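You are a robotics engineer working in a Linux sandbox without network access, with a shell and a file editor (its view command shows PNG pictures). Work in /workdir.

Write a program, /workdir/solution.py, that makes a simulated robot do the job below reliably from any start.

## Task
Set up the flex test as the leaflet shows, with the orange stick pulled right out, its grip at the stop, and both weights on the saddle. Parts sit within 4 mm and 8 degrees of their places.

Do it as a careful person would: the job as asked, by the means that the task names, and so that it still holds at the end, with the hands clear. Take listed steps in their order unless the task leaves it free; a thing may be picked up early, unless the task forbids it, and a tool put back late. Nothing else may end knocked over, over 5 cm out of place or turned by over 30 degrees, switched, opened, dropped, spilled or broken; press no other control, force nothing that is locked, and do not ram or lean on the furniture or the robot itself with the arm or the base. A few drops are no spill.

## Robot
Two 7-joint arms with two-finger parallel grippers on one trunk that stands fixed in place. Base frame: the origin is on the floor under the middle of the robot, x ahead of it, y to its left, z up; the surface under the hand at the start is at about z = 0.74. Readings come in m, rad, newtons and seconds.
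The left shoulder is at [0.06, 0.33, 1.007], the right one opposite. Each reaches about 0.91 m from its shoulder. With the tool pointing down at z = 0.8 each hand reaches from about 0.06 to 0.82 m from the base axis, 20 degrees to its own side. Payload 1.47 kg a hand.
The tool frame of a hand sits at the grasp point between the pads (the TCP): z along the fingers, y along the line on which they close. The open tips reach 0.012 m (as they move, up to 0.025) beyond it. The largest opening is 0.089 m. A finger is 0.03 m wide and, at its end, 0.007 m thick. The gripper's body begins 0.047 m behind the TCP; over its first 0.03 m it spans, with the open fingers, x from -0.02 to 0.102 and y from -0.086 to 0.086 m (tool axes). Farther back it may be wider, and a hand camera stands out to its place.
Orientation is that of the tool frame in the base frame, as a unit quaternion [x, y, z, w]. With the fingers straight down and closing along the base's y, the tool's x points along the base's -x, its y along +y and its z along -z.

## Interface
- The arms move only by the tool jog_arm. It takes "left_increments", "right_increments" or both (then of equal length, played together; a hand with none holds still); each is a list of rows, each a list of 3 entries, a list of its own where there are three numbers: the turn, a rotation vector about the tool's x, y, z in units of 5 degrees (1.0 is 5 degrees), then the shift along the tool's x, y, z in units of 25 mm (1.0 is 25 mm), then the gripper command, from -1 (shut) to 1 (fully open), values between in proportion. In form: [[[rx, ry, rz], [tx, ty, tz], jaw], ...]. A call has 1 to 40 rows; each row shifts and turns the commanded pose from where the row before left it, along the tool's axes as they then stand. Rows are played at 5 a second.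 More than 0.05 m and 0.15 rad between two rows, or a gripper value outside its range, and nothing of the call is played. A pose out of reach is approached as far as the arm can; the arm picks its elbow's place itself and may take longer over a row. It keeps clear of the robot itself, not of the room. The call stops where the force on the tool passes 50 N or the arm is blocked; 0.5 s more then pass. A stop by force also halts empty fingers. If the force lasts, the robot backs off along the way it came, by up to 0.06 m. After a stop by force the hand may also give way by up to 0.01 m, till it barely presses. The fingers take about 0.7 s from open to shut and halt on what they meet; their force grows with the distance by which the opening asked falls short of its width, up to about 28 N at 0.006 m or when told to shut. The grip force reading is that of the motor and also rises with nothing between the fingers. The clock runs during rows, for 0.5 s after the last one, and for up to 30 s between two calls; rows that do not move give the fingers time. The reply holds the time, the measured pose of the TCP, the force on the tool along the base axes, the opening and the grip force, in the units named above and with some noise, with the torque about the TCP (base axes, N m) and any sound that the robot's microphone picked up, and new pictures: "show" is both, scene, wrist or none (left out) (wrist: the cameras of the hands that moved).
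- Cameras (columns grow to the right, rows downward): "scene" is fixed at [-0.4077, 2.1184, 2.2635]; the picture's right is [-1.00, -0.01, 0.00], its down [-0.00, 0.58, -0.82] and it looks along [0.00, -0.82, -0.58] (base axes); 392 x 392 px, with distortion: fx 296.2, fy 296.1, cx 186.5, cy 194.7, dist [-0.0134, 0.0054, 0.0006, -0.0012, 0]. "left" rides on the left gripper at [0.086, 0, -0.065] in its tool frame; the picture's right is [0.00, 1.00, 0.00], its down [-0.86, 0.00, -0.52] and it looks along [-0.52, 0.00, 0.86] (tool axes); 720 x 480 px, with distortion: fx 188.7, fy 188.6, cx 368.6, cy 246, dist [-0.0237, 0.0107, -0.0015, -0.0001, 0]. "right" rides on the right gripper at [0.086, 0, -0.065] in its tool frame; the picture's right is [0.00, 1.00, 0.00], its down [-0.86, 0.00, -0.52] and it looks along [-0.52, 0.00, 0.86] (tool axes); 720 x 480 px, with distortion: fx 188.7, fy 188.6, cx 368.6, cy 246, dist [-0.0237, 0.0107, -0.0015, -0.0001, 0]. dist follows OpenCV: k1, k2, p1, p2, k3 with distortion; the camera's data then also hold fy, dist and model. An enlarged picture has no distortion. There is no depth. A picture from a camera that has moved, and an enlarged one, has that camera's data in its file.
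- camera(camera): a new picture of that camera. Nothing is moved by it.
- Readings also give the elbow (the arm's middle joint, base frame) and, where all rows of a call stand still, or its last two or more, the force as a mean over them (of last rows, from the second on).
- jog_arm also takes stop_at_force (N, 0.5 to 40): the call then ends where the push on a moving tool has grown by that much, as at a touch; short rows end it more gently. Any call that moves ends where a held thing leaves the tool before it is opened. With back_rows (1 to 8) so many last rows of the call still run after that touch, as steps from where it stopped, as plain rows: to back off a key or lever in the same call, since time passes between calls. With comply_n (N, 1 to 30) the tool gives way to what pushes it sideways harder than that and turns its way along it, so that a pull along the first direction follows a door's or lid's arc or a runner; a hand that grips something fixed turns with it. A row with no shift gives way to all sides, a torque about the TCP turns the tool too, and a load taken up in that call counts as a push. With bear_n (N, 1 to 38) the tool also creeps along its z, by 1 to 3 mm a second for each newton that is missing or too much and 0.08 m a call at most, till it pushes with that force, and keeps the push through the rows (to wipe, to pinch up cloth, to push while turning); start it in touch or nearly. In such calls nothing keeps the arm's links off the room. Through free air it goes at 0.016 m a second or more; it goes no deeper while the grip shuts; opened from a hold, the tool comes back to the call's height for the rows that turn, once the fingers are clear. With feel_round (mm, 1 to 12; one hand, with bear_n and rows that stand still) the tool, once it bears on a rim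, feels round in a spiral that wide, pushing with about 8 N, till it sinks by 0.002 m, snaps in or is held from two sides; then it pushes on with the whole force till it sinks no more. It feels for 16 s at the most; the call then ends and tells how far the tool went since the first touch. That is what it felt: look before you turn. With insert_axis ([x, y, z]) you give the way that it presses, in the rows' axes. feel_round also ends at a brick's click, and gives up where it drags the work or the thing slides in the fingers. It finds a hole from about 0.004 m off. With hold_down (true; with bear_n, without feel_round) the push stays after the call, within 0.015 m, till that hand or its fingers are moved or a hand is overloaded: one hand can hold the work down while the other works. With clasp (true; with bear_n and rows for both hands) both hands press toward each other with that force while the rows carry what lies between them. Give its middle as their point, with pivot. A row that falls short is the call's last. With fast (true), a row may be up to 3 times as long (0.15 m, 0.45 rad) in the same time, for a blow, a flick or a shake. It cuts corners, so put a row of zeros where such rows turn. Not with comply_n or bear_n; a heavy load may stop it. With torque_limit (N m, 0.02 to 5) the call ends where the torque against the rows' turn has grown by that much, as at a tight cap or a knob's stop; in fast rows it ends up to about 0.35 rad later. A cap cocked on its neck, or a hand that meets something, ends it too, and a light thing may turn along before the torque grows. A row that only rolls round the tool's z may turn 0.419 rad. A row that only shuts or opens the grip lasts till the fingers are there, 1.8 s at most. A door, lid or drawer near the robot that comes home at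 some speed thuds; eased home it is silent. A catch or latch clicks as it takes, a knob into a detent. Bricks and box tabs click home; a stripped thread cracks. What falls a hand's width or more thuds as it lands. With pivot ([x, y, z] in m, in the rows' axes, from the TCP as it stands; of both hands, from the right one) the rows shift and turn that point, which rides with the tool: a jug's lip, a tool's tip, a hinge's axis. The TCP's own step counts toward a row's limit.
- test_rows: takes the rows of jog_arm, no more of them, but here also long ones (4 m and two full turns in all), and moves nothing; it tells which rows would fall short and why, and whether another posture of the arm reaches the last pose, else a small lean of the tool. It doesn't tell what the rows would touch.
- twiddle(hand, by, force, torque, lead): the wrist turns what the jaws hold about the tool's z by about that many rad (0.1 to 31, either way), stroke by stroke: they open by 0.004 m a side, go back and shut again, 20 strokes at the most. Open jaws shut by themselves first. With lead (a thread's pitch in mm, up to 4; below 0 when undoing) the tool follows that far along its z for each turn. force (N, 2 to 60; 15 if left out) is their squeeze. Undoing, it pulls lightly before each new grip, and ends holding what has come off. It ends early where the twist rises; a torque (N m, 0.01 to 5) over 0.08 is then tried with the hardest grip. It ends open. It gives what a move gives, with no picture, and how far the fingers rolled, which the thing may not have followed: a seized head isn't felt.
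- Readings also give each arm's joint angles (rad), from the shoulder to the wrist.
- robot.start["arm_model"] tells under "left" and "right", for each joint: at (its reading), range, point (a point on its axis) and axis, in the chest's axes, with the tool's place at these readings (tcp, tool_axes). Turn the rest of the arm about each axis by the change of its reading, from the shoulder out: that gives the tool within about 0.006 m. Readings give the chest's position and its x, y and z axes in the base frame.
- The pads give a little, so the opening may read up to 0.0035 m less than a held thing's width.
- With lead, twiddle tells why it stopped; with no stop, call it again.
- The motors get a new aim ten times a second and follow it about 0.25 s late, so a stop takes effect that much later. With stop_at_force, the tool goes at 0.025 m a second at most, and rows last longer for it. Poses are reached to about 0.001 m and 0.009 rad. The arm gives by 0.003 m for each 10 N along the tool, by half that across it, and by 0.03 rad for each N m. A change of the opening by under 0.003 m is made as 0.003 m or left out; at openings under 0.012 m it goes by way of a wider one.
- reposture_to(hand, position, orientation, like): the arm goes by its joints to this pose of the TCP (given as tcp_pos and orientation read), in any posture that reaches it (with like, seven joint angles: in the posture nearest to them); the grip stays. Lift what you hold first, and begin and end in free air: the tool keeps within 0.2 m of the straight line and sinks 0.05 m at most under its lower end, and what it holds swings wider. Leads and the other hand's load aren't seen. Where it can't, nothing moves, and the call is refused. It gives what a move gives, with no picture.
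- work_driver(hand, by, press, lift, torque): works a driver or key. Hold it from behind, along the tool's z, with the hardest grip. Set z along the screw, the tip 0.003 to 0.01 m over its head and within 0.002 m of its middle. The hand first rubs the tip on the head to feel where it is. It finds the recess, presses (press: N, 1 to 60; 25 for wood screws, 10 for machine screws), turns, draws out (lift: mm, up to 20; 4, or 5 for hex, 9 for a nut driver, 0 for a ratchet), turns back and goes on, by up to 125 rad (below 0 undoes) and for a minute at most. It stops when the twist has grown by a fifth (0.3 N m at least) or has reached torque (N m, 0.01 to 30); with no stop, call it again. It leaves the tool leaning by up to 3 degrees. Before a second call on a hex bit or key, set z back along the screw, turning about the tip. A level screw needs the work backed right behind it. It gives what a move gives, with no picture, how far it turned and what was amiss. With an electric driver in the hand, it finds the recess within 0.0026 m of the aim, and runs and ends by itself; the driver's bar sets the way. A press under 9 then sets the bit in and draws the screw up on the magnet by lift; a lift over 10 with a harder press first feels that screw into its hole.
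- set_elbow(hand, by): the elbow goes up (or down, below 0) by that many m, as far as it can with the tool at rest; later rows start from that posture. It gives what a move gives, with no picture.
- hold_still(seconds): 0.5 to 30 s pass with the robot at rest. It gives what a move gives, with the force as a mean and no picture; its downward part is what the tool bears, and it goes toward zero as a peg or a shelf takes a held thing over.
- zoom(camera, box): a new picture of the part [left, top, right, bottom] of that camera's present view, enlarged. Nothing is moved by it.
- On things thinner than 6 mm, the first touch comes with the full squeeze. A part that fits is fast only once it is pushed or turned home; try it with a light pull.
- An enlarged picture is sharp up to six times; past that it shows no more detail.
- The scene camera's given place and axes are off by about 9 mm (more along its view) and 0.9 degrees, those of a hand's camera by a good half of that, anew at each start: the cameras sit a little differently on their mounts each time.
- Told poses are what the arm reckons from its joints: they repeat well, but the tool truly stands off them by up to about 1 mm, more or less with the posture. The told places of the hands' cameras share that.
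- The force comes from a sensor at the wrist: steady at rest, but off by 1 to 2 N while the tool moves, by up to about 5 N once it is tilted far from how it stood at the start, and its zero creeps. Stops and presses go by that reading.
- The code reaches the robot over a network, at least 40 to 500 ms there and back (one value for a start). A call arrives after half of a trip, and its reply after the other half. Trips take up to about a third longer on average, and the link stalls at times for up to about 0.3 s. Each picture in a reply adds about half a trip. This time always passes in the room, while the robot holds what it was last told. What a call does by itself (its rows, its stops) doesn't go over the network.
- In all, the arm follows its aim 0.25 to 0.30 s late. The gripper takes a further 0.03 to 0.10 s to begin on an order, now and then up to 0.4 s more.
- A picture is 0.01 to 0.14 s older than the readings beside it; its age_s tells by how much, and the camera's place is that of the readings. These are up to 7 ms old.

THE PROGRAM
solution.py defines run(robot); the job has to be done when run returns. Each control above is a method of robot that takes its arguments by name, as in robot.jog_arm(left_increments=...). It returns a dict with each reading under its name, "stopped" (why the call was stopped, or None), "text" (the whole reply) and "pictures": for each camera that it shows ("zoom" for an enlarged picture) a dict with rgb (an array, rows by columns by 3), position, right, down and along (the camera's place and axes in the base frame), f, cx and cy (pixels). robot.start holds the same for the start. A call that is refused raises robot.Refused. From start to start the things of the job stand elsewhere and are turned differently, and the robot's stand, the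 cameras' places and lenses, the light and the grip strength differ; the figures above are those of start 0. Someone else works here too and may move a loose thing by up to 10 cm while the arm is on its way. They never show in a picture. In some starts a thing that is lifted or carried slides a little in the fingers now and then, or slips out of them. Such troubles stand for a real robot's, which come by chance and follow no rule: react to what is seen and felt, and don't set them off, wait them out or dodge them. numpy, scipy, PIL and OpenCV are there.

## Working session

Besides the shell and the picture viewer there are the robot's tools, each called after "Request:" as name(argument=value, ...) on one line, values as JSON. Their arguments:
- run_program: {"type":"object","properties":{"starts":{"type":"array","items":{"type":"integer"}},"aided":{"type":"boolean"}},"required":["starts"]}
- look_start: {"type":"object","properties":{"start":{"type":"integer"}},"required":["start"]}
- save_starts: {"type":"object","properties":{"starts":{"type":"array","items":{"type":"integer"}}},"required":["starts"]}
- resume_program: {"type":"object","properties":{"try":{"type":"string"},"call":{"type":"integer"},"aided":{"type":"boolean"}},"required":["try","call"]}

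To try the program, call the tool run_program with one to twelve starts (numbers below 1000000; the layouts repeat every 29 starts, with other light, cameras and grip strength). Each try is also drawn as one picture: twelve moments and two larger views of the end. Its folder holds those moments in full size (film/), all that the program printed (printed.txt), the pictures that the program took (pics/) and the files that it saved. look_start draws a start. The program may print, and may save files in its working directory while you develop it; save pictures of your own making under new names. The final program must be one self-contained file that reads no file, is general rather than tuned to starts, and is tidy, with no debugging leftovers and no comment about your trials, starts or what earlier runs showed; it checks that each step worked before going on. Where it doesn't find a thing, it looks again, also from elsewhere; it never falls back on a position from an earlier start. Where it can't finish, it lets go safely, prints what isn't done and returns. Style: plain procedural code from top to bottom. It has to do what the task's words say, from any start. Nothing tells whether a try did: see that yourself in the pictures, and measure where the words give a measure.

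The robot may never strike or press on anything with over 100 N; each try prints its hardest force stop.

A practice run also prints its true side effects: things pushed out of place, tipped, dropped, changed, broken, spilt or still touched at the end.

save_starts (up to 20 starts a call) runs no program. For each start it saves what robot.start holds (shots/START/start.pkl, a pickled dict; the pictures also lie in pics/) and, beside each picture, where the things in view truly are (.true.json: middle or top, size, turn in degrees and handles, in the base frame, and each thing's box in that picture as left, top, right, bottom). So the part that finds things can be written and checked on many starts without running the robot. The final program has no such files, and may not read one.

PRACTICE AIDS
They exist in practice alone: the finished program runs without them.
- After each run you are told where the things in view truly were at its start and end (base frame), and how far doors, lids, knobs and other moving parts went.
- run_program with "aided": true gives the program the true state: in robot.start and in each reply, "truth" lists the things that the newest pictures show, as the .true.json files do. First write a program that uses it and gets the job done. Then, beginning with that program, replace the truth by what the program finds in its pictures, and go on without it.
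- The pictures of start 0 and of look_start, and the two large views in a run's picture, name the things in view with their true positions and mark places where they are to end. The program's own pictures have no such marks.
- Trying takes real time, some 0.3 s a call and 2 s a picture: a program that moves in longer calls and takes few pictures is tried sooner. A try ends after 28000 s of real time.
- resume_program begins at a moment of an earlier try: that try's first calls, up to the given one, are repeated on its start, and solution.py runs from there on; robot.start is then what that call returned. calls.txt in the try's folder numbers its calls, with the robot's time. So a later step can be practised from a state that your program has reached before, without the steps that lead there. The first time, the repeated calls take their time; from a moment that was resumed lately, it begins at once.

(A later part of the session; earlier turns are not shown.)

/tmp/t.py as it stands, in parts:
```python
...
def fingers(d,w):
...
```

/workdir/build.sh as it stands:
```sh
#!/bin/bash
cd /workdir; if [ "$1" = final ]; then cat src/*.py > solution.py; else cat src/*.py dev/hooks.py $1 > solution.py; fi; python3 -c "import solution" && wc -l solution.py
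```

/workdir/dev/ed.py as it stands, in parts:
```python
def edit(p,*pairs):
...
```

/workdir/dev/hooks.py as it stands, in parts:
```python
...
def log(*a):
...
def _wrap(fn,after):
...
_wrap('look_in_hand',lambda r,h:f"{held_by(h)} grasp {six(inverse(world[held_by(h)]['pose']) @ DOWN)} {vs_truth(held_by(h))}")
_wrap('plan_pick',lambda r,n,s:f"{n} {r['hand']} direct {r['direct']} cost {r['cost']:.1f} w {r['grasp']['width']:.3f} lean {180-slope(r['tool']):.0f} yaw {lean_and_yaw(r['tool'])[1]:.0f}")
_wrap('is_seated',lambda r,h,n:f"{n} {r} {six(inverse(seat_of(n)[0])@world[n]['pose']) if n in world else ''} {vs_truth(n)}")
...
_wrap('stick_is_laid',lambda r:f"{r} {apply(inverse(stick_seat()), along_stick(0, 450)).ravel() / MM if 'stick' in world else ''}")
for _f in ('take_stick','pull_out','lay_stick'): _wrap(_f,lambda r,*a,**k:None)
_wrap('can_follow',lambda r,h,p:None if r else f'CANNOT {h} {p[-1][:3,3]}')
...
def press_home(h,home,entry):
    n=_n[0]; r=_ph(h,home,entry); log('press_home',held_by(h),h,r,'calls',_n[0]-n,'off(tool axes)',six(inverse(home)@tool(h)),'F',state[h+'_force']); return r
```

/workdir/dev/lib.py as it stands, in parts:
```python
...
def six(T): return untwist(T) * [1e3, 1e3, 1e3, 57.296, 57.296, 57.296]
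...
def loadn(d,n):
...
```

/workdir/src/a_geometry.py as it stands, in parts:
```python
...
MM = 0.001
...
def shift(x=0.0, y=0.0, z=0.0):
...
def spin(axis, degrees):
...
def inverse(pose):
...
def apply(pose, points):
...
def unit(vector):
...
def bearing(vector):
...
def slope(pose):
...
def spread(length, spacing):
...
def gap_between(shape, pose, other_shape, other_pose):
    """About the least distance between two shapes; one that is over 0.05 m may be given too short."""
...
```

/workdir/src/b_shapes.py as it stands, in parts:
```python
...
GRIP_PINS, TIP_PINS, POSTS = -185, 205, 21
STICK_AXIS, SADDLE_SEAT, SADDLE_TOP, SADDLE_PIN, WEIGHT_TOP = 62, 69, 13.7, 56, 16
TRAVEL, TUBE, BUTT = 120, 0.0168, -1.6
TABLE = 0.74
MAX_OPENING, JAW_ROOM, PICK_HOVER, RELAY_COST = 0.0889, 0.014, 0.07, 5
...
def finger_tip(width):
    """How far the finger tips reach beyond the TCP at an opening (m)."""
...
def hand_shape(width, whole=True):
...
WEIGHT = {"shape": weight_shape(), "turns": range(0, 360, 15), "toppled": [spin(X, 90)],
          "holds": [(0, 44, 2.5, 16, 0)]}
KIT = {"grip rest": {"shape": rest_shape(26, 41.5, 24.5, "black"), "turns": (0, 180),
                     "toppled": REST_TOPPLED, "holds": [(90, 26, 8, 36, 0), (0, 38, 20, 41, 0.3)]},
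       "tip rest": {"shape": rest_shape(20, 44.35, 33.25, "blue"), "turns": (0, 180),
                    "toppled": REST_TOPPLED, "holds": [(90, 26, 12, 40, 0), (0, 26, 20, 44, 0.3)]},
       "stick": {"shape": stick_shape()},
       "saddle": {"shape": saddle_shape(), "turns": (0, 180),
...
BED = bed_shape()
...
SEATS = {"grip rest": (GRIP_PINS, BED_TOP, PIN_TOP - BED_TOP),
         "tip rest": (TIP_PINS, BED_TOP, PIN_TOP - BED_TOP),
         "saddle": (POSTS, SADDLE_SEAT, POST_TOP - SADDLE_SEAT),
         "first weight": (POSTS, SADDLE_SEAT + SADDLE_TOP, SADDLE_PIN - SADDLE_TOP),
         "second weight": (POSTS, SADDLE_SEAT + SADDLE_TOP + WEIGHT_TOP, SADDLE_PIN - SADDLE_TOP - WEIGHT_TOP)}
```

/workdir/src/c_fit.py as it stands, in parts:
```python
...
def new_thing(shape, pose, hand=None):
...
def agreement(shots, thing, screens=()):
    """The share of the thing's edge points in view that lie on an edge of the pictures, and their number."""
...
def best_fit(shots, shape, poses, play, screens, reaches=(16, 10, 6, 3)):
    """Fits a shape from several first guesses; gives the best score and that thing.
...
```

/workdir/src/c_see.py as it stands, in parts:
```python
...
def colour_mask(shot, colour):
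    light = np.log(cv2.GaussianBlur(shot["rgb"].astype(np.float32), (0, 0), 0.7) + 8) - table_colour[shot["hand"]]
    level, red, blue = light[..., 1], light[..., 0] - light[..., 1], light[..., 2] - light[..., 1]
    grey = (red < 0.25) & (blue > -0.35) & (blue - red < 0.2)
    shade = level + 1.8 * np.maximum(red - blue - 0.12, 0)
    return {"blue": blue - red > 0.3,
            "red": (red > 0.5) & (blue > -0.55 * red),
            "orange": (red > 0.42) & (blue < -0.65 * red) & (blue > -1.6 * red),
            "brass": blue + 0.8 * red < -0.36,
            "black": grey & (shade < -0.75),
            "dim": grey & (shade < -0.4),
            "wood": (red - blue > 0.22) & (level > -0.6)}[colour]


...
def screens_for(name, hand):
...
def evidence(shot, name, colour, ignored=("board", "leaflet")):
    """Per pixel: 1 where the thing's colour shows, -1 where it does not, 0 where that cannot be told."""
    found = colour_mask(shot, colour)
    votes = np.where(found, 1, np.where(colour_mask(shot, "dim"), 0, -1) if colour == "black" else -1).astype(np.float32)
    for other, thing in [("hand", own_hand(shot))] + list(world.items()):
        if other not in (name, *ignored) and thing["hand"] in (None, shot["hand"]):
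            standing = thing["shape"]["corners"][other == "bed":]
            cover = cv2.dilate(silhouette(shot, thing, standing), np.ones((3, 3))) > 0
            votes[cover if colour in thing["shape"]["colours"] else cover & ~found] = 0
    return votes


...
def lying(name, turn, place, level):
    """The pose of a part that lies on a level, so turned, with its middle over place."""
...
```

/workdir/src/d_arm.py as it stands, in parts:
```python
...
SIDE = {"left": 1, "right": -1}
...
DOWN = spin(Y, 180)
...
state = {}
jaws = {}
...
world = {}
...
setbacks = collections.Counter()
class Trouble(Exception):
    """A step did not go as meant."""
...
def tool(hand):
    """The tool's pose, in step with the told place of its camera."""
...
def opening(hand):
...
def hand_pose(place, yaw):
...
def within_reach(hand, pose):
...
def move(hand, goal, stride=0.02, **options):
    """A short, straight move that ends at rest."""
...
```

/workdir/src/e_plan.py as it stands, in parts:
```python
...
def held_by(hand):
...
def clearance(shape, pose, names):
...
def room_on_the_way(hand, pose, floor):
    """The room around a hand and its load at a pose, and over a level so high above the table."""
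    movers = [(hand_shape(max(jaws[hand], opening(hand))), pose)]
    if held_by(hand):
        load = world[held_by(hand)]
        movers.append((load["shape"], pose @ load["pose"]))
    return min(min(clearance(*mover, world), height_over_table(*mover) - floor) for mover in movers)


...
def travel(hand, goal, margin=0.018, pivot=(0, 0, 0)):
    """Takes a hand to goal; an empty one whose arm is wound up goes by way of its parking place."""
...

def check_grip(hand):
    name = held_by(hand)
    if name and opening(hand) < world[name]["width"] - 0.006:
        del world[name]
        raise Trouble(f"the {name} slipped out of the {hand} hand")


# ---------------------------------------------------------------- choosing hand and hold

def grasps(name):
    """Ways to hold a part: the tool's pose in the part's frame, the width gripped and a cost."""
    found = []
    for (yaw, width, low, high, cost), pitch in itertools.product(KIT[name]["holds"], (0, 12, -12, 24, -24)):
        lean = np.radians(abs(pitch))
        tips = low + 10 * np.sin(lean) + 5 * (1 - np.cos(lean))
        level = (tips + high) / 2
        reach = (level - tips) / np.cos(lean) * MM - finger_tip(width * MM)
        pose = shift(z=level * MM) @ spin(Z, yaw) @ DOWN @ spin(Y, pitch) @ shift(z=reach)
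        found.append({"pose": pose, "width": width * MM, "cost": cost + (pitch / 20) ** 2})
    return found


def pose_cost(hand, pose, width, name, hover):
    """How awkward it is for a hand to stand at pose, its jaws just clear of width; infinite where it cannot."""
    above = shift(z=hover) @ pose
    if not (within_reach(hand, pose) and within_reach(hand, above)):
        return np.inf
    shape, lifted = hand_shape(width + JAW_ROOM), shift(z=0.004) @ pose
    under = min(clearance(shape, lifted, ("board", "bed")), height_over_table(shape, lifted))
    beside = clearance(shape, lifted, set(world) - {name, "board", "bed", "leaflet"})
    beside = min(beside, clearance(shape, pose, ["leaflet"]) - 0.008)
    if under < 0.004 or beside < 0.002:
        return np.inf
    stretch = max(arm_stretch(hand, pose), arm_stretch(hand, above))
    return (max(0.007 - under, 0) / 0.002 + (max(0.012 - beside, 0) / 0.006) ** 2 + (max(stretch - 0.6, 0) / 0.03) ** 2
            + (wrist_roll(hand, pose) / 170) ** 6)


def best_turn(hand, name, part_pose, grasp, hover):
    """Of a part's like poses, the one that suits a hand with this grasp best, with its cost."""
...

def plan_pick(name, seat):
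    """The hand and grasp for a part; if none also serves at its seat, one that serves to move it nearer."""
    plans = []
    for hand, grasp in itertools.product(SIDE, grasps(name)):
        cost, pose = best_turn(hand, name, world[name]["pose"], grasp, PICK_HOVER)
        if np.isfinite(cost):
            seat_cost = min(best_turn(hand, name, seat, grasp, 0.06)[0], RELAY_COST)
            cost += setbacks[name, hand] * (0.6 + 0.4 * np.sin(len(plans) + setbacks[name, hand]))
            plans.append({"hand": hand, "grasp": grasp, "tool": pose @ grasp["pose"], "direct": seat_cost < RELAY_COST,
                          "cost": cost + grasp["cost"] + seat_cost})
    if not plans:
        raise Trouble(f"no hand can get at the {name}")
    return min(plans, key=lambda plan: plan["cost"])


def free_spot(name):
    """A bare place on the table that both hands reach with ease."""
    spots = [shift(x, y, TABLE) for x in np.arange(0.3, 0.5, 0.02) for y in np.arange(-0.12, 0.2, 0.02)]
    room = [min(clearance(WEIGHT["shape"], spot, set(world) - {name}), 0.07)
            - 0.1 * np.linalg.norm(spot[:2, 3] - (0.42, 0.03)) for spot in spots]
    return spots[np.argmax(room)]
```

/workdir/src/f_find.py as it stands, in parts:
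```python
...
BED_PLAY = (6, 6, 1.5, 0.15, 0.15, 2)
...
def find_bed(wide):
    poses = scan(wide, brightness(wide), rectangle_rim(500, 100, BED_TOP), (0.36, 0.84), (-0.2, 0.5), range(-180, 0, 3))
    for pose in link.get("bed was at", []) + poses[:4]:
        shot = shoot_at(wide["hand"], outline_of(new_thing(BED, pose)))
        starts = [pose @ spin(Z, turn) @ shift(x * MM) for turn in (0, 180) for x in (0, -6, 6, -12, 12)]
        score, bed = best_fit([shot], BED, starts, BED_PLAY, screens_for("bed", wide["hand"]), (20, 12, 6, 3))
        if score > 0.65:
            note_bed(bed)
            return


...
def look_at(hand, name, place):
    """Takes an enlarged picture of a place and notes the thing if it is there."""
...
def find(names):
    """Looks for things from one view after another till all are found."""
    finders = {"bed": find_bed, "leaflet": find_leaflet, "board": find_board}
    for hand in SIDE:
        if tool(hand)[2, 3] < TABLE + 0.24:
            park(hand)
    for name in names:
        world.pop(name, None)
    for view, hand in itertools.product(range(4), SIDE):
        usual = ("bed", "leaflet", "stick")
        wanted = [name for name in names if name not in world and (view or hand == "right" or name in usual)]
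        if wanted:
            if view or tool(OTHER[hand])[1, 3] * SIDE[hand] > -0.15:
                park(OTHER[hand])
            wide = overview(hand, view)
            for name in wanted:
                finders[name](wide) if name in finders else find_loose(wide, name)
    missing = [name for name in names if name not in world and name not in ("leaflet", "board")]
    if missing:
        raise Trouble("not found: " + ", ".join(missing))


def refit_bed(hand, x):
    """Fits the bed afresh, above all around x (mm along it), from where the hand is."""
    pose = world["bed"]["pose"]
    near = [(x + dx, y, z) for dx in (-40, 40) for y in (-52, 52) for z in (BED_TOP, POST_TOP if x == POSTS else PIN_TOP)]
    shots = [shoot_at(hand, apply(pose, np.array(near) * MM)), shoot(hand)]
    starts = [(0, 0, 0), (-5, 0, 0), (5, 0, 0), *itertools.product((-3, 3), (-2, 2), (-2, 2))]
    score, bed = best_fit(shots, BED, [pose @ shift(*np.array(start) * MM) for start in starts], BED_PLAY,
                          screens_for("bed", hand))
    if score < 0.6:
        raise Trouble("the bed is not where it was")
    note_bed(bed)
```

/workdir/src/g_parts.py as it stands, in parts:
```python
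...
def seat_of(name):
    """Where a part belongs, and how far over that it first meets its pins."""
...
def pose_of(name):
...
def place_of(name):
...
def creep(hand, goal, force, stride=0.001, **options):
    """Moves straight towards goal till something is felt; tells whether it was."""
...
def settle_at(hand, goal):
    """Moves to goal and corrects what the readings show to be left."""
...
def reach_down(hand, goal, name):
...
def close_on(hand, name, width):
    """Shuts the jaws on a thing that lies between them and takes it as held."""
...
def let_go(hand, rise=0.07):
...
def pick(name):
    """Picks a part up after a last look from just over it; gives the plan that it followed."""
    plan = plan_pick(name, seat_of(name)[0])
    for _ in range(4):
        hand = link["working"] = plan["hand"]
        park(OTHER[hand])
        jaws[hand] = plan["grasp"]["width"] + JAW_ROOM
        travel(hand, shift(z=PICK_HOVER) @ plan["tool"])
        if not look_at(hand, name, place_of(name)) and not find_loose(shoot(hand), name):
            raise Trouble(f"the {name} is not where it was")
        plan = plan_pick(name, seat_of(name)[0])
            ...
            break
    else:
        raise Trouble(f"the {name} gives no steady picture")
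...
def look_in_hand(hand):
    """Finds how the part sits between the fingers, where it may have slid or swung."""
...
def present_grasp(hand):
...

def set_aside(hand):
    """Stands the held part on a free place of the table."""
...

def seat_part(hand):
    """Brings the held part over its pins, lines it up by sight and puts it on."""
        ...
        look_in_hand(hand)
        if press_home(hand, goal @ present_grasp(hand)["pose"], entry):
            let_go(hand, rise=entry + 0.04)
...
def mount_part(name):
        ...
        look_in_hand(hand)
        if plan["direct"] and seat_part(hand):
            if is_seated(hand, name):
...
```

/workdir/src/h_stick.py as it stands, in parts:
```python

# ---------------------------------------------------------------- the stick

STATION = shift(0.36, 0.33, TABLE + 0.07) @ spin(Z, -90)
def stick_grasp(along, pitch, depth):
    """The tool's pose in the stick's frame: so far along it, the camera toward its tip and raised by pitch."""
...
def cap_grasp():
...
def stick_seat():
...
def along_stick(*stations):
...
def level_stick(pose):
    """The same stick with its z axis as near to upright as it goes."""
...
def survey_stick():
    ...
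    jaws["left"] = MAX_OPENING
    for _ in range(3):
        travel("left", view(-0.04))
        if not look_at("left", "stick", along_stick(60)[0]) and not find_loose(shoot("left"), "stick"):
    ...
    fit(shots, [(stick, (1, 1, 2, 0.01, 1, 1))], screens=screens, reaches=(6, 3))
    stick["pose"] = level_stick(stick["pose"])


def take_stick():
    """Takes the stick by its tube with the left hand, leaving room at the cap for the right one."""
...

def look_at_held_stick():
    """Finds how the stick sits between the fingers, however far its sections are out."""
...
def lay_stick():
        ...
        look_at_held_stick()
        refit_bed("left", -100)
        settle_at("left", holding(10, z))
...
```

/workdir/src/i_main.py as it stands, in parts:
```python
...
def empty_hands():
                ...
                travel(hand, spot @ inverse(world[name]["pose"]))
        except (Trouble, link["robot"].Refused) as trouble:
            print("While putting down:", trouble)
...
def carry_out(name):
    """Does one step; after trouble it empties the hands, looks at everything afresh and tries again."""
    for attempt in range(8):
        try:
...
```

```bash
cd /workdir && cat > /tmp/e.py <<'EOF'
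exec(open('/workdir/dev/lib.py').read())
import re
across = np.abs(BED["tangents"][:, 0]) < 0.99
marks = dict(BED, points=BED["points"][across], tangents=BED["tangents"][across])
G=[];W=[]
for d in sorted(glob.glob('/workdir/runs/023*'))[:7]:
    txt=open(d+'/log.txt').read()
    for m in re.finditer(r'#(\d+)\] (refit_bed|TROUBLE in refit_bed)',txt):
        k=int(m[1]); a=loadn(d,k-1); b=loadn(d,k); pose=world['bed']['pose']; hand=a['hand']
        if k>300: continue
        ms=re.search(rf'#{k+1}\] is_seated (.*?) (True|False)',txt)
        if ms: world[ms[1]]=new_thing(KIT[ms[1]]['shape'],seat_of(ms[1])[0])
        sc=screens_for("bed", hand); row=[]
        for dx in (0,25,-30):
            score, bed = best_fit([a,b], BED, [pose @ shift(dx*MM)], BED_PLAY, sc)
            row.append([score,agreement([a,b],dict(bed,shape=marks),sc)[0],*agreement([a],dict(bed,shape=marks),sc)])
        G.append(row[0]); W+=row[1:]
        if row[0][2]<.7: print(d[-7:],k,np.array(row).ravel())
G=np.array(G);W=np.array(W)
print('good',np.percentile(G,[0,5,50],axis=0)); print('wrong',np.percentile(W,[50,90,97,100],axis=0))
EOF
python3 /tmp/e.py
```

```text
_start0 152 [0.9  0.89 0.   0.   0.5  0.39 0.   0.   0.46 0.34 0.   0.  ]
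_start0 156 [0.97 0.96 0.   0.   0.49 0.36 0.   0.   0.32 0.16 0.   0.  ]
start10 70 [  0.69   0.74   0.48 132.     0.34   0.26   0.15 137.     0.24   0.14   0.05 137.  ]
start10 109 [0.91 0.89 0.   0.   0.5  0.37 0.   0.   0.46 0.31 0.   0.  ]
start10 113 [0.98 0.98 0.   0.   0.49 0.35 0.   0.   0.33 0.17 0.   0.  ]
_start3 101 [0.94 0.93 0.   0.   0.52 0.38 0.   0.   0.43 0.29 0.   0.  ]
_start3 105 [0.91 0.91 0.   0.   0.45 0.3  0.   0.   0.3  0.14 0.   0.  ]
_start4 101 [0.93 0.92 0.   0.   0.52 0.41 0.   0.   0.38 0.2  0.   0.  ]
_start4 105 [0.93 0.92 0.   0.   0.46 0.32 0.   0.   0.31 0.16 0.   0.  ]
_start6 100 [0.91 0.89 0.   0.   0.54 0.43 0.   0.   0.45 0.32 0.   0.  ]
_start6 106 [0.93 0.93 0.   0.   0.46 0.32 0.   0.   0.32 0.17 0.   0.  ]
_start6 135 [0.92 0.88 0.   0.   0.62 0.47 0.   0.   0.53 0.35 1.   3.  ]
good [[ 0.69  0.74  0.    0.  ]
 [ 0.82  0.84  0.    0.  ]
 [ 0.91  0.91  0.9  73.  ]]
wrong [[  0.4    0.25   0.09  99.  ]
 [  0.5    0.36   0.25 194.7 ]
 [  0.54   0.42   0.32 202.22]
 [  0.62   0.47   1.   224.  ]]
```

```bash
cd /workdir && cat > /tmp/f.py <<'EOF'
exec(open('/workdir/dev/lib.py').read())
s=loadn('/workdir/runs/023_start12',124)
print(world['stick']['pose'][:3,3],six(world['stick']['pose']), [t for t in s['truth'] if 'stick' in t['name']][0])
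hand=hand_shape(.04)
for along in (100,138,148,165):
    for pitch in (35,20,10,0):
        g=stick_grasp(along,pitch,8)
        print(along,pitch,f"gap {gap_between(hand,g,hand,cap_grasp())*1e3:.0f}", [round(float(pose_cost('left',world['stick']['pose']@stick_grasp(along,pitch,d),TUBE,'stick',.07)),1) for d in (11,8,5.5)], round(float(pose_cost('left',stick_seat()@shift(.01)@g,TUBE,'stick',.09)),1))
t0=time.time()
for i in range(20): pose_cost('left',world['stick']['pose']@stick_grasp(138,10,5),TUBE,'stick',.07)
print((time.time()-t0)/20)
EOF
python3 /tmp/f.py; grep -E "survey_stick|look_at left stick" runs/023_start1[12]/log.txt | cut -c1-190 | head -24
```

```text
[0.38 0.26 0.75] [376.37 262.28 750.88   0.59   0.58 -87.61] {'name': 'orange test stick', 'centre': [0.382, 0.156, 0.752], 'size': [0.217, 0.024, 0.024], 'yaw': -88.0, 'tilt': 78, 'foot_top_z': [0.738, 0.766]}
runs/023_start11/log.txt:[17.2 #16] look_at left stick True at [583.  591.6 773.8] yaw -0.0 tilt 2.1 | err [ 1.   1.6 -1.2] tyaw 2.0 ttilt 0 (3.4s)
runs/023_start11/log.txt:[142.9 #73] look_at left stick True at [584.8 587.1 775.1] yaw -0.1 tilt 0.1 | err [ 2.8 -2.9  0.1] tyaw 2.0 ttilt 0 (1.6s)
runs/023_start11/log.txt:[146.2 #77] survey_stick at [584.3 589.9 774. ] yaw 1.6 tilt 0.3 | err [ 2.3 -0.1 -1. ] tyaw 2.0 ttilt 0 (18.8s)
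runs/023_start11/log.txt:[230.5 #106] look_at left stick True at [519.2 355.2 752.3] yaw -98.1 tilt 1.3 | err [ 1.2 -0.8  0.3] tyaw -98.0 ttilt 166 (1.5s)
runs/023_start11/log.txt:[233.9 #109] look_at left stick True at [519.3 355.3 752.1] yaw -98.1 tilt 1.4 | err [ 1.3 -0.7  0.1] tyaw -98.0 ttilt 166 (1.6s)
runs/023_start11/log.txt:[255.2 #117] look_at left stick True at [516.7 354.7 752.5] yaw -98.8 tilt 0.5 | err [-1.3 -1.3  0.5] tyaw -98.0 ttilt 166 (1.4s)
runs/023_start11/log.txt:[258.3 #121] survey_stick at [517.9 354.8 750.6] yaw -98.1 tilt 1.3 | err [-0.1 -1.2 -1.4] tyaw -98.0 ttilt 166 (22.2s)
runs/023_start11/log.txt:[272.5 #128] look_at left stick True at [519.1 354.9 752.3] yaw -98.1 tilt 1.3 | err [ 1.1 -1.1  0.3] tyaw -98.0 ttilt 166 (2.2s)
runs/023_start11/log.txt:[275.7 #131] look_at left stick True at [519.3 355.2 752.1] yaw -98.1 tilt 1.4 | err [ 1.3 -0.8  0.1] tyaw -98.0 ttilt 166 (1.5s)
runs/023_start11/log.txt:[296.4 #139] look_at left stick True at [516.8 354.6 751.8] yaw -98.8 tilt 0.8 | err [-1.2 -1.4 -0.2] tyaw -98.0 ttilt 166 (1.6s)
runs/023_start11/log.txt:[299.6 #143] survey_stick at [517.9 354.8 750.8] yaw -98.1 tilt 1.6 | err [-0.1 -1.2 -1.2] tyaw -98.0 ttilt 166 (19.2s)
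runs/023_start11/log.txt:[313.6 #150] look_at left stick True at [519.3 354.8 752.4] yaw -98.1 tilt 1.3 | err [ 1.3 -1.2  0.4] tyaw -98.0 ttilt 166 (1.5s)
runs/023_start11/log.txt:[316.9 #153] look_at left stick True at [519.2 355.1 752.2] yaw -98.1 tilt 1.3 | err [ 1.2 -0.9  0.2] tyaw -98.0 ttilt 166 (1.4s)
runs/023_start11/log.txt:[337.3 #161] look_at left stick True at [517.  354.4 751. ] yaw -98.6 tilt 1.1 | err [-1.  -1.6 -1. ] tyaw -98.0 ttilt 166 (1.6s)
runs/023_start11/log.txt:[340.5 #165] survey_stick at [517.7 354.5 750.2] yaw -98.1 tilt 1.6 | err [-0.3 -1.5 -1.8] tyaw -98.0 ttilt 166 (20.6s)
runs/023_start11/log.txt:[354.5 #172] look_at left stick True at [519.2 355.2 752.5] yaw -98.1 tilt 1.2 | err [ 1.2 -0.8  0.5] tyaw -98.0 ttilt 166 (2.1s)
runs/023_start11/log.txt:[357.9 #175] look_at left stick True at [519.3 355.2 752.5] yaw -98.1 tilt 1.3 | err [ 1.3 -0.8  0.5] tyaw -98.0 ttilt 166 (1.7s)
runs/023_start11/log.txt:[378.3 #183] look_at left stick True at [516.7 354.5 752.8] yaw -99.1 tilt 0.3 | err [-1.3 -1.5  0.8] tyaw -98.0 ttilt 166 (1.4s)
runs/023_start11/log.txt:[381.5 #187] survey_stick at [518.  354.6 751.1] yaw -98.1 tilt 1.4 | err [-0.  -1.4 -0.9] tyaw -98.0 ttilt 166 (19.3s)
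runs/023_start11/log.txt:[395.6 #194] look_at left stick True at [519.4 355.2 752.5] yaw -98.1 tilt 1.3 | err [ 1.4 -0.8  0.5] tyaw -98.0 ttilt 166 (1.6s)
runs/023_start11/log.txt:[398.8 #197] look_at left stick True at [519.1 355.4 752.2] yaw -98.1 tilt 1.4 | err [ 1.1 -0.6  0.2] tyaw -98.0 ttilt 166 (1.8s)
runs/023_start11/log.txt:[419.4 #205] look_at left stick True at [516.7 354.5 752.4] yaw -98.7 tilt 0.7 | err [-1.3 -1.5  0.4] tyaw -98.0 ttilt 166 (2.1s)
runs/023_start11/log.txt:[422.7 #209] survey_stick at [517.8 354.9 750.8] yaw -98.2 tilt 1.0 | err [-0.2 -1.1 -1.2] tyaw -98.0 ttilt 166 (21.1s)
runs/023_start11/log.txt:[437.0 #216] look_at left stick True at [519.3 355.  752. ] yaw -98.1 tilt 1.4 | err [ 1.3 -1.  -0. ] tyaw -98.0 ttilt 166 (1.8s)Traceback (most recent call last):
  File "/tmp/f.py", line 8, in <module>
    print(along,pitch,f"gap {gap_between(hand,g,hand,cap_grasp())*1e3:.0f}", [round(float(pose_cost('left',world['stick']['pose']@stick_grasp(along,pitch,d),TUBE,'stick',.07)),1) for d in (11,8,5.5)], round(float(pose_cost('left',stick_seat()@shift(.01)@g,TUBE,'stick',.09)),1))
                                                     ~~~~~~~~~^^
  File "<string>", line 1348, in cap_grasp
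KeyError: 'drawn'
```

```bash
cd /workdir && sed -i 's/^hand=hand_shape(.04)/hand=hand_shape(.04); note_sections((0,0))/' /tmp/f.py && python3 /tmp/f.py
```

```text
[0.38 0.26 0.75] [376.37 262.28 750.88   0.59   0.58 -87.61] {'name': 'orange test stick', 'centre': [0.382, 0.156, 0.752], 'size': [0.217, 0.024, 0.024], 'yaw': -88.0, 'tilt': 78, 'foot_top_z': [0.738, 0.766]}
100 35 gap 72 [inf, inf, inf] 0.1
100 20 gap 57 [inf, inf, inf] 0.0
100 10 gap 37 [inf, inf, 0.5] 0.0
100 0 gap 27 [inf, 0.6, 0.0] 0.0
138 35 gap 40 [inf, inf, inf] 0.1
138 20 gap 22 [inf, inf, inf] 0.0
138 10 gap 13 [inf, inf, 0.8] 0.0
138 0 gap -2 [inf, 0.9, 0.0] 0.0
148 35 gap 35 [inf, inf, inf] 0.0
148 20 gap 13 [inf, inf, inf] 0.0
148 10 gap 3 [inf, inf, 0.8] 0.0
148 0 gap -12 [inf, 0.9, 0.0] 0.0
165 35 gap 26 [inf, inf, inf] 0.0
165 20 gap -0 [inf, inf, inf] 0.0
165 10 gap -13 [inf, inf, 1.0] 0.0
165 0 gap -21 [inf, 1.1, 0.0] 0.0
0.0007971644401550293
```

```bash
cd /workdir && python3 dev/multi.py "023_start8/25-" "023_start8/25-:second weight" 023_start0/174- "023_start0/174+:saddle" 2>&1 | tail -3
```

```text
(no output)
```

View /tmp/m.png

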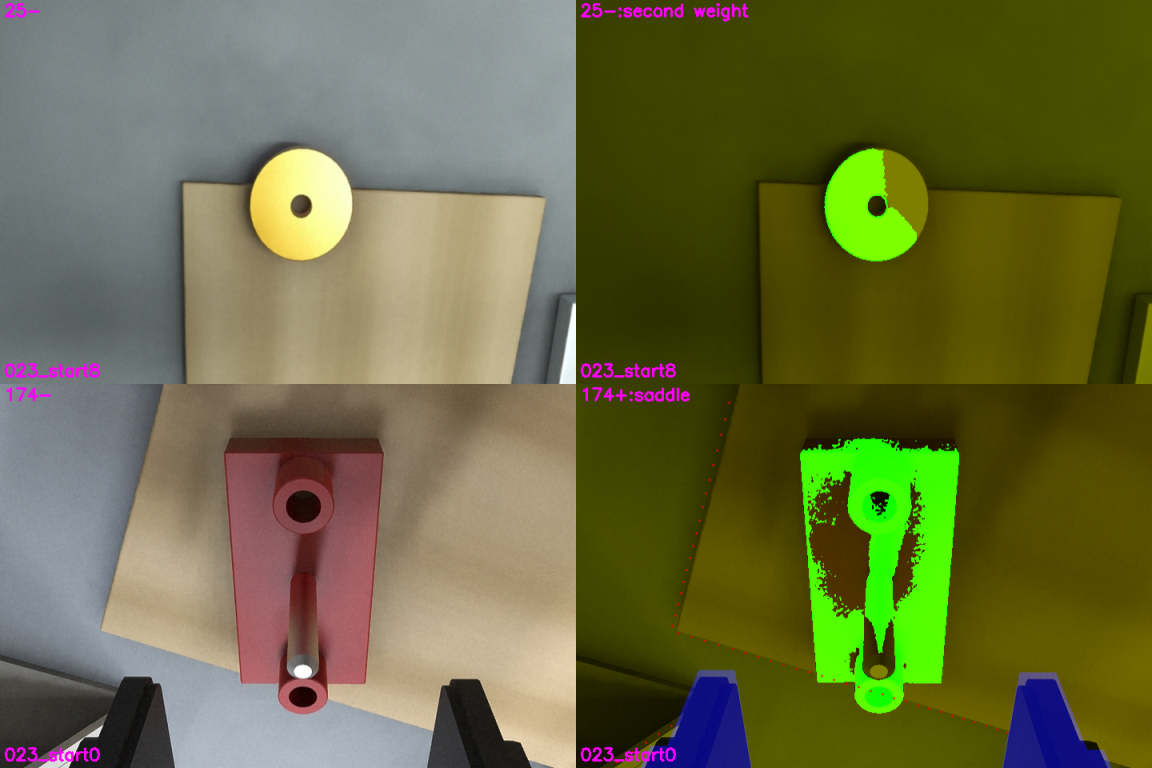

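```bash
cd /workdir && python3 - <<'EOF'
exec(open('/workdir/dev/ed.py').read())
edit('src/c_see.py',
('''            "red": (red > 0.5) & (blue > -0.55 * red),''','''            "red": (red > 0.3) & (blue > -np.minimum(0.55 * red, 1.2 * (red - 0.27))),'''),
(('''            "dim": grey''','''            "wood"'''),'''            "maybe black": grey & (shade < -0.4),
            "maybe brass": (shot["rgb"][..., 0] > 245) & (blue + 0.8 * red < -0.12),
'''),
('''> -0.6)}[colour]''','''> -0.6)}.get(colour, False)'''),
('''    votes = np.where(found, 1, np.where(colour_mask(shot, "dim"), 0, -1) if colour == "black" else -1).astype(np.float32)
''','''    votes = np.where(found, 1, np.where(colour_mask(shot, "maybe " + colour), 0, -1)).astype(np.float32)
'''))
edit('src/f_find.py',('if score > 0.65:','if score > 0.68:'),('    if score < 0.6:\n        raise Trouble("the bed','    if score < 0.68:\n        raise Trouble("the bed'))

edit('src/e_plan.py',
(('def check_grip','# -----------'),'''def check_grip(hand):
    """Notices when the load has left the jaws, or when they have closed on a thinner piece of it."""
    name = held_by(hand)
    if name and opening(hand) < world[name]["width"] - 0.005:
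        world[name]["width"] = opening(hand)
        if opening(hand) < 0.004:
            del world[name]
        raise Trouble(f"the {name} slipped in the {hand} hand")


'''),
(('def grasps(name):','def pose_cost'),'''def grasps(name):
    """Ways to hold a part: the tool's pose in the part's frame, the width gripped and a cost."""
    found, toppled = [], slope(world[name]["pose"]) > 35
    for yaw, width, low, high, cost in KIT[name]["holds"]:
        if toppled:
            ways = [(pitch, level, depth, (13 - depth) / 5) for pitch in range(-180, 180, 12) for depth in (3, 8, 13)
                    for level in low + (high - low) * spread(high - low, 12)]
        else:
            ways = []
            for pitch in (0, 12, -12, 24, -24):
                lean = np.radians(abs(pitch))
                tips = low + 10 * np.sin(lean) + 5 * (1 - np.cos(lean))
                ways.append((pitch, (tips + high) / 2, (high - tips) / 2 / np.cos(lean), (pitch / 20) ** 2))
        for pitch, level, depth, extra in ways:
            pose = shift(z=level * MM) @ spin(Z, yaw) @ DOWN @ spin(Y, pitch) @ shift(z=depth * MM - finger_tip(width * MM))
            if not toppled or gap_between(hand_shape(width * MM + JAW_ROOM), pose, KIT[name]["shape"], np.eye(4)) > MM:
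                found.append({"pose": pose, "width": width * MM, "cost": cost + extra})
    return found


'''),
('''    if not (within_reach(hand, pose) and within_reach(hand, above)):''','''    if pose[2, 2] > -0.35 or not (within_reach(hand, pose) and within_reach(hand, above)):'''),
(('def plan_pick',None),'''def free_spot(name):
    """A bare place on the table that both hands reach with ease."""
    spots = [shift(x, y, TABLE) for x in np.arange(0.3, 0.5, 0.02) for y in np.arange(-0.12, 0.2, 0.02)]
    room = [min(clearance(WEIGHT["shape"], spot, set(world) - {name}), 0.08)
            - 0.1 * np.linalg.norm(spot[:2, 3] - (0.42, 0.03)) for spot in spots]
    return spots[np.argmax(room)][:3, 3]


def standing(hand, name, grasp, spot):
    """How a part so held is best put down at a spot, as nearly upright as the hand allows: the cost and its pose."""
    options = []
    for tilt in sorted(range(-104, 105, 8), key=abs):
        for yaw in range(0, 360, 45):
            pose = lying(name, spin(Z, yaw) @ spin(grasp["pose"][:3, 1], tilt), spot, TABLE)
            lean = 180 - slope(pose @ grasp["pose"])
            options.append((pose_cost(hand, pose @ grasp["pose"], grasp["width"], name, 0.05)
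                            + abs(tilt) / 8 + (lean / 45) ** 2, pose))
        if min(cost for cost, _ in options) < abs(tilt) / 8 + 1:
            break
    return min(options, key=lambda option: option[0])


def plan_pick(name):
    """The hand and grasp for a part; if none also serves at its seat, one that serves to move it or stand it up."""
    plans, spot = [], free_spot(name)
    for hand, grasp in itertools.product(SIDE, grasps(name)):
        cost, pose = best_turn(hand, name, world[name]["pose"], grasp, PICK_HOVER)
        cost += grasp["cost"] + setbacks[name, hand] * (0.6 + 0.4 * np.sin(len(plans) + setbacks[name, hand]))
        if np.isfinite(cost):
            seat_cost = best_turn(hand, name, seat_of(name)[0], grasp, 0.06)[0]
            direct = seat_cost < RELAY_COST and slope(world[name]["pose"]) <= 35
            plans.append({"hand": hand, "grasp": grasp, "tool": pose @ grasp["pose"], "direct": direct,
                          "cost": cost + (seat_cost if direct else RELAY_COST + standing(hand, name, grasp, spot)[0])})
    if not any(np.isfinite(plan["cost"]) for plan in plans):
        raise Trouble(f"no hand can get at the {name}")
    return min(plans, key=lambda plan: plan["cost"])
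'''))
edit('src/g_parts.py',('plan_pick(name, seat_of(name)[0])','plan_pick(name)'),
(('def set_aside','def seat_part'),'''def put_down(hand, pose):
    """Takes the load to a pose on the table, lowers it till it touches and lets go."""
    goal = pose @ present_grasp(hand)["pose"]
    travel(hand, shift(z=0.05) @ goal, margin=0.03)
    creep(hand, shift(z=-0.02) @ goal, 3, stride=0.002)
    let_go(hand)


def set_aside(hand):
    name = held_by(hand)
    cost, pose = standing(hand, name, present_grasp(hand), free_spot(name))
    if not np.isfinite(cost):
        raise Trouble(f"the {name} cannot be put down as it is held")
    put_down(hand, pose)
    if not look_at(hand, name, place_of(name)):
        find([name])


def height_over(hand, goal):
    """How high the held part is over its goal; a look tells whether it has slid in the fingers."""
    name = held_by(hand)
    before, was = world[name], place_of(name)
    look_in_hand(hand)
    if np.linalg.norm(place_of(name) - was) < 0.003:
        world[name] = before
    return pose_of(name)[2, 3] - goal[2, 3]


def press_home(hand, goal, entry):
    """Lowers the held part onto its pins; where it lands on them, lifts it and tries a little aside."""
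    untried = [np.zeros(3)] + [apply(spin(Z, angle), X * radius * MM)
                               for radius, first in ((1.2, 0), (2.3, 30)) for angle in range(first, 360, 60)]
    hint = np.zeros(3)
    while untried:
        aside = untried.pop(int(np.argmin([np.linalg.norm(spot - hint) + np.linalg.norm(spot) / 2 for spot in untried])))
        settle_at(hand, shift(*aside + Z * (entry + 0.003)) @ goal @ present_grasp(hand)["pose"])
        at_rest, left = np.array(state[hand + "_force"]), entry + 0.003
        for _ in range(3):
            creep(hand, shift(z=-left - 0.005) @ tool(hand), 10, comply_n=1.5)
            push = (np.array(state[hand + "_force"]) - at_rest) * (1, 1, 0)
            before, left = left, height_over(hand, goal)
            if left < 0.003:
                return True
            if left > entry - 0.006 or before - left < 0.001:
                break
        hint = aside + unit(push) * 1.2 * MM * (np.linalg.norm(push) > 0.6)
        move(hand, shift(z=entry + 0.003 - left) @ tool(hand), stride=0.005)
        check_grip(hand)
    return False


'''),
('''press_home(hand, goal @ present_grasp(hand)["pose"], entry)''','press_home(hand, goal, entry)'),
('''    world.pop(name, None)
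    refit_bed(hand, SEATS[name][0])
    seat,''','''    world[name] = new_thing(KIT[name]["shape"], seat_of(name)[0])
    refit_bed(hand, SEATS[name][0])
    del world[name]
    seat,'''),
('''    for _ in range(3):
        plan = pick(name)''','''    for _ in range(5):
        plan = pick(name)'''),
('''        if plan["direct"] and seat_part(hand):''','''        if plan["direct"] and seat_part(hand):'''))
edit('src/h_stick.py',
('''    stick["pose"] = level_stick(stick["pose"])

''','''    stick["pose"] = shift(z=max(TABLE + HANDLE / 2 - along_stick(100)[0, 2], 0)) @ level_stick(stick["pose"])

'''),
(('def take_stick','def look_at_held_stick'),'''def roll_stick_clear():
    """Presses the shut fingers on the handle and rolls the stick toward the side that has more room."""
    stick, others = world["stick"], set(world) - {"stick"}
    side = max((1, -1), key=lambda side: clearance(stick["shape"], stick["pose"] @ shift(y=side * 0.03), others))
    way = stick["pose"][:3, 1] * side
    place = along_stick(60)[0] + (HANDLE / 2 + finger_tip(0)) * Z - 0.008 * way
    cost, goal = min(((pose_cost("left", pose, -JAW_ROOM, "stick", 0.03), pose)
                      for pose in (hand_pose(place, bearing(way) + turn) for turn in (0, 180))), key=lambda way: way[0])
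    if np.isfinite(cost):
        jaws["left"] = 0
        travel("left", shift(z=0.03) @ goal)
        if creep("left", shift(z=-0.006) @ goal, 3):
            move("left", shift(*way * 0.035) @ tool("left"), stride=0.002, bear_n=4)


def take_stick():
    """Takes the stick by its tube or handle with the left hand, leaving room at the cap for the right one."""
    holds, hand = [], hand_shape(0.04)
    for along, pitch, depth in itertools.product((148, 138, 165, 180, 100), (35, 20, 10, 0), (15, 11, 8, 5.5)):
        grasp, width = stick_grasp(along, pitch, depth), TUBE if along > 120 else HANDLE
        if gap_between(hand, grasp, hand, cap_grasp()) > 0.018:
            cost = pose_cost("left", pose_of("stick") @ grasp, width, "stick", PICK_HOVER)
            cost += pose_cost("left", stick_seat() @ shift(0.01) @ grasp, width, "stick", 0)
            holds.append((cost + abs(along - 148) / 20 + (35 - pitch) / 20 + (15 - depth) / 3, grasp, width))
    cost, grasp, width = min(holds, key=lambda hold: hold[0])
    if not np.isfinite(cost):
        roll_stick_clear()
        raise Trouble("the fingers found no room beside the stick")
    jaws["left"] = width + JAW_ROOM
    travel("left", shift(z=PICK_HOVER) @ pose_of("stick") @ grasp)
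    reach_down("left", pose_of("stick") @ grasp, "stick")
    close_on("left", "stick", width)


def put_stick_down():
    stick = world["stick"]
    poses = [shift(x, z=TABLE + HANDLE / 2 - STATION[2, 3]) @ STATION for x in (0, -0.02, 0.02, -0.04, -0.06, -0.08)]
    put_down("left", max(poses, key=lambda pose: min(clearance(stick["shape"], pose, world), 0.04)))


'''),
('refit_bed("left", -100)','refit_bed("left", POSTS)'))
edit('src/b_shapes.py',('TRAVEL, TUBE, BUTT = 120, 0.0168, -1.6','TRAVEL, BUTT = 120, -1.6\nTUBE, HANDLE = 0.0168, 0.0236'))
edit('src/i_main.py',(('''        name = held_by(hand)
        try:''','''        except (Trouble'''),'''        try:
            if held_by(hand):
                put_stick_down() if held_by(hand) == "stick" else set_aside(hand)
'''),('for attempt in range(8)','for attempt in range(10)'))
edit('dev/hooks.py',("_wrap('plan_pick',lambda r,n,s:","_wrap('plan_pick',lambda r,n:"),("six(inverse(home)@tool(h))","six(inverse(home@present_grasp(h)['pose'])@tool(h))"),("for _f in ('take_stick',","_wrap('height_over',lambda r,*a:f'{r*1e3:.1f}')\nfor _f in ('roll_stick_clear','put_down','take_stick',"))
EOF
python3 /tmp/a.py; ./build.sh dev/none.py; cat > /tmp/g.py <<'EOF'
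exec(open('/workdir/dev/lib.py').read())
s=loadn('/workdir/runs/023_start4',25)
for name in ('grip rest','tip rest','saddle','first weight'):
    keep=world.get(name)
    for turn in KIT[name]['toppled']:
      for yaw in (10,100):
        world[name]=new_thing(KIT[name]['shape'],lying(name,spin(Z,yaw)@turn,(0.42,0.0,0),TABLE))
        t0=time.time()
        try:
            p=plan_pick(name); c,pose=standing(p['hand'],name,p['grasp'],free_spot(name))
            lean=lambda T:np.degrees(np.arcsin(T[2,0]))
            print(name,round(slope(world[name]['pose'])),yaw,p['hand'],f"w {p['grasp']['width']:.3f} cost {p['cost']:.1f} gcost {p['grasp']['cost']:.1f} pick lean {lean(p['tool']):.0f} roll {np.degrees(np.arcsin(p['tool'][2,1])):.0f} down lean {lean(pose@p['grasp']['pose']):.0f} tilt {slope(pose):.0f}  {time.time()-t0:.1f}s")
        except Trouble as e: print(name,round(slope(world[name]['pose'])),yaw,e)
    world[name]=keep
    if keep is None: del world[name]
EOF
python3 /tmp/g.py
```

```text
_start4 25 second weight 0.79 [ 1.73 -2.88  0.26] 0 0
_start6 23 saddle 0.93 [-2.81 -0.68 -0.01] 0 0
131
1767 solution.py
grip rest 90 10 left w 0.038 cost 9.6 gcost 2.3 pick lean 42 roll 0 down lean -48 tilt 0  1.9s
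grip rest 90 100 right w 0.038 cost 9.1 gcost 2.3 pick lean -30 roll 0 down lean 60 tilt 0  1.9s
grip rest 114 10 right w 0.026 cost 7.5 gcost 0.0 pick lean 66 roll -0 down lean -32 tilt 16  7.7s
grip rest 114 100 left w 0.026 cost 8.0 gcost 0.0 pick lean 66 roll -0 down lean -32 tilt 16  7.9s
grip rest 180 10 left w 0.026 cost 15.8 gcost 0.0 pick lean 60 roll 0 down lean -40 tilt 80  2.8s
grip rest 180 100 right w 0.026 cost 15.8 gcost 0.0 pick lean 60 roll 0 down lean -40 tilt 80  2.8s
tip rest 90 10 left w 0.026 cost 9.9 gcost 2.3 pick lean 42 roll 0 down lean -48 tilt 0  1.6s
tip rest 90 100 right w 0.026 cost 9.1 gcost 2.3 pick lean -30 roll 0 down lean 60 tilt 0  1.6s
tip rest 114 10 right w 0.026 cost 8.2 gcost 1.0 pick lean 66 roll -0 down lean -40 tilt 8  7.1s
tip rest 114 100 left w 0.026 cost 9.4 gcost 0.0 pick lean 54 roll -0 down lean -36 tilt 24  7.1s
tip rest 180 10 left w 0.026 cost 15.8 gcost 0.0 pick lean 60 roll 0 down lean -40 tilt 80  3.1s
tip rest 180 100 right w 0.026 cost 15.8 gcost 0.0 pick lean 60 roll 0 down lean -40 tilt 80  3.1s
saddle 90 10 left w 0.008 cost 8.9 gcost 2.0 pick lean 54 roll 0 down lean -36 tilt 0  5.2s
saddle 90 100 left w 0.008 cost 7.9 gcost 2.0 pick lean 66 roll 0 down lean -24 tilt 0  6.0s
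saddle 113 10 right w 0.008 cost 14.7 gcost 4.0 pick lean -29 roll 0 down lean 68 tilt 16  1.6s
saddle 113 100 right w 0.008 cost 14.7 gcost 4.0 pick lean -29 roll 0 down lean 68 tilt 16  1.5s
saddle 92 10 right w 0.008 cost 6.3 gcost 1.0 pick lean 68 roll -0 down lean -24 tilt 0  11.8s
saddle 92 100 left w 0.008 cost 7.0 gcost 1.0 pick lean 56 roll -0 down lean -36 tilt 0  10.6s
saddle 145 10 right w 0.044 cost 11.8 gcost 0.0 pick lean 61 roll -0 down lean -44 tilt 40  3.9s
saddle 145 100 left w 0.044 cost 12.1 gcost 0.0 pick lean 61 roll -0 down lean -44 tilt 40  3.9s
first weight 90 10 right w 0.044 cost 7.9 gcost 2.0 pick lean 66 roll -0 down lean -24 tilt 0  6.9s
first weight 90 100 left w 0.044 cost 8.5 gcost 1.0 pick lean 54 roll -0 down lean -20 tilt 16  6.3s
```

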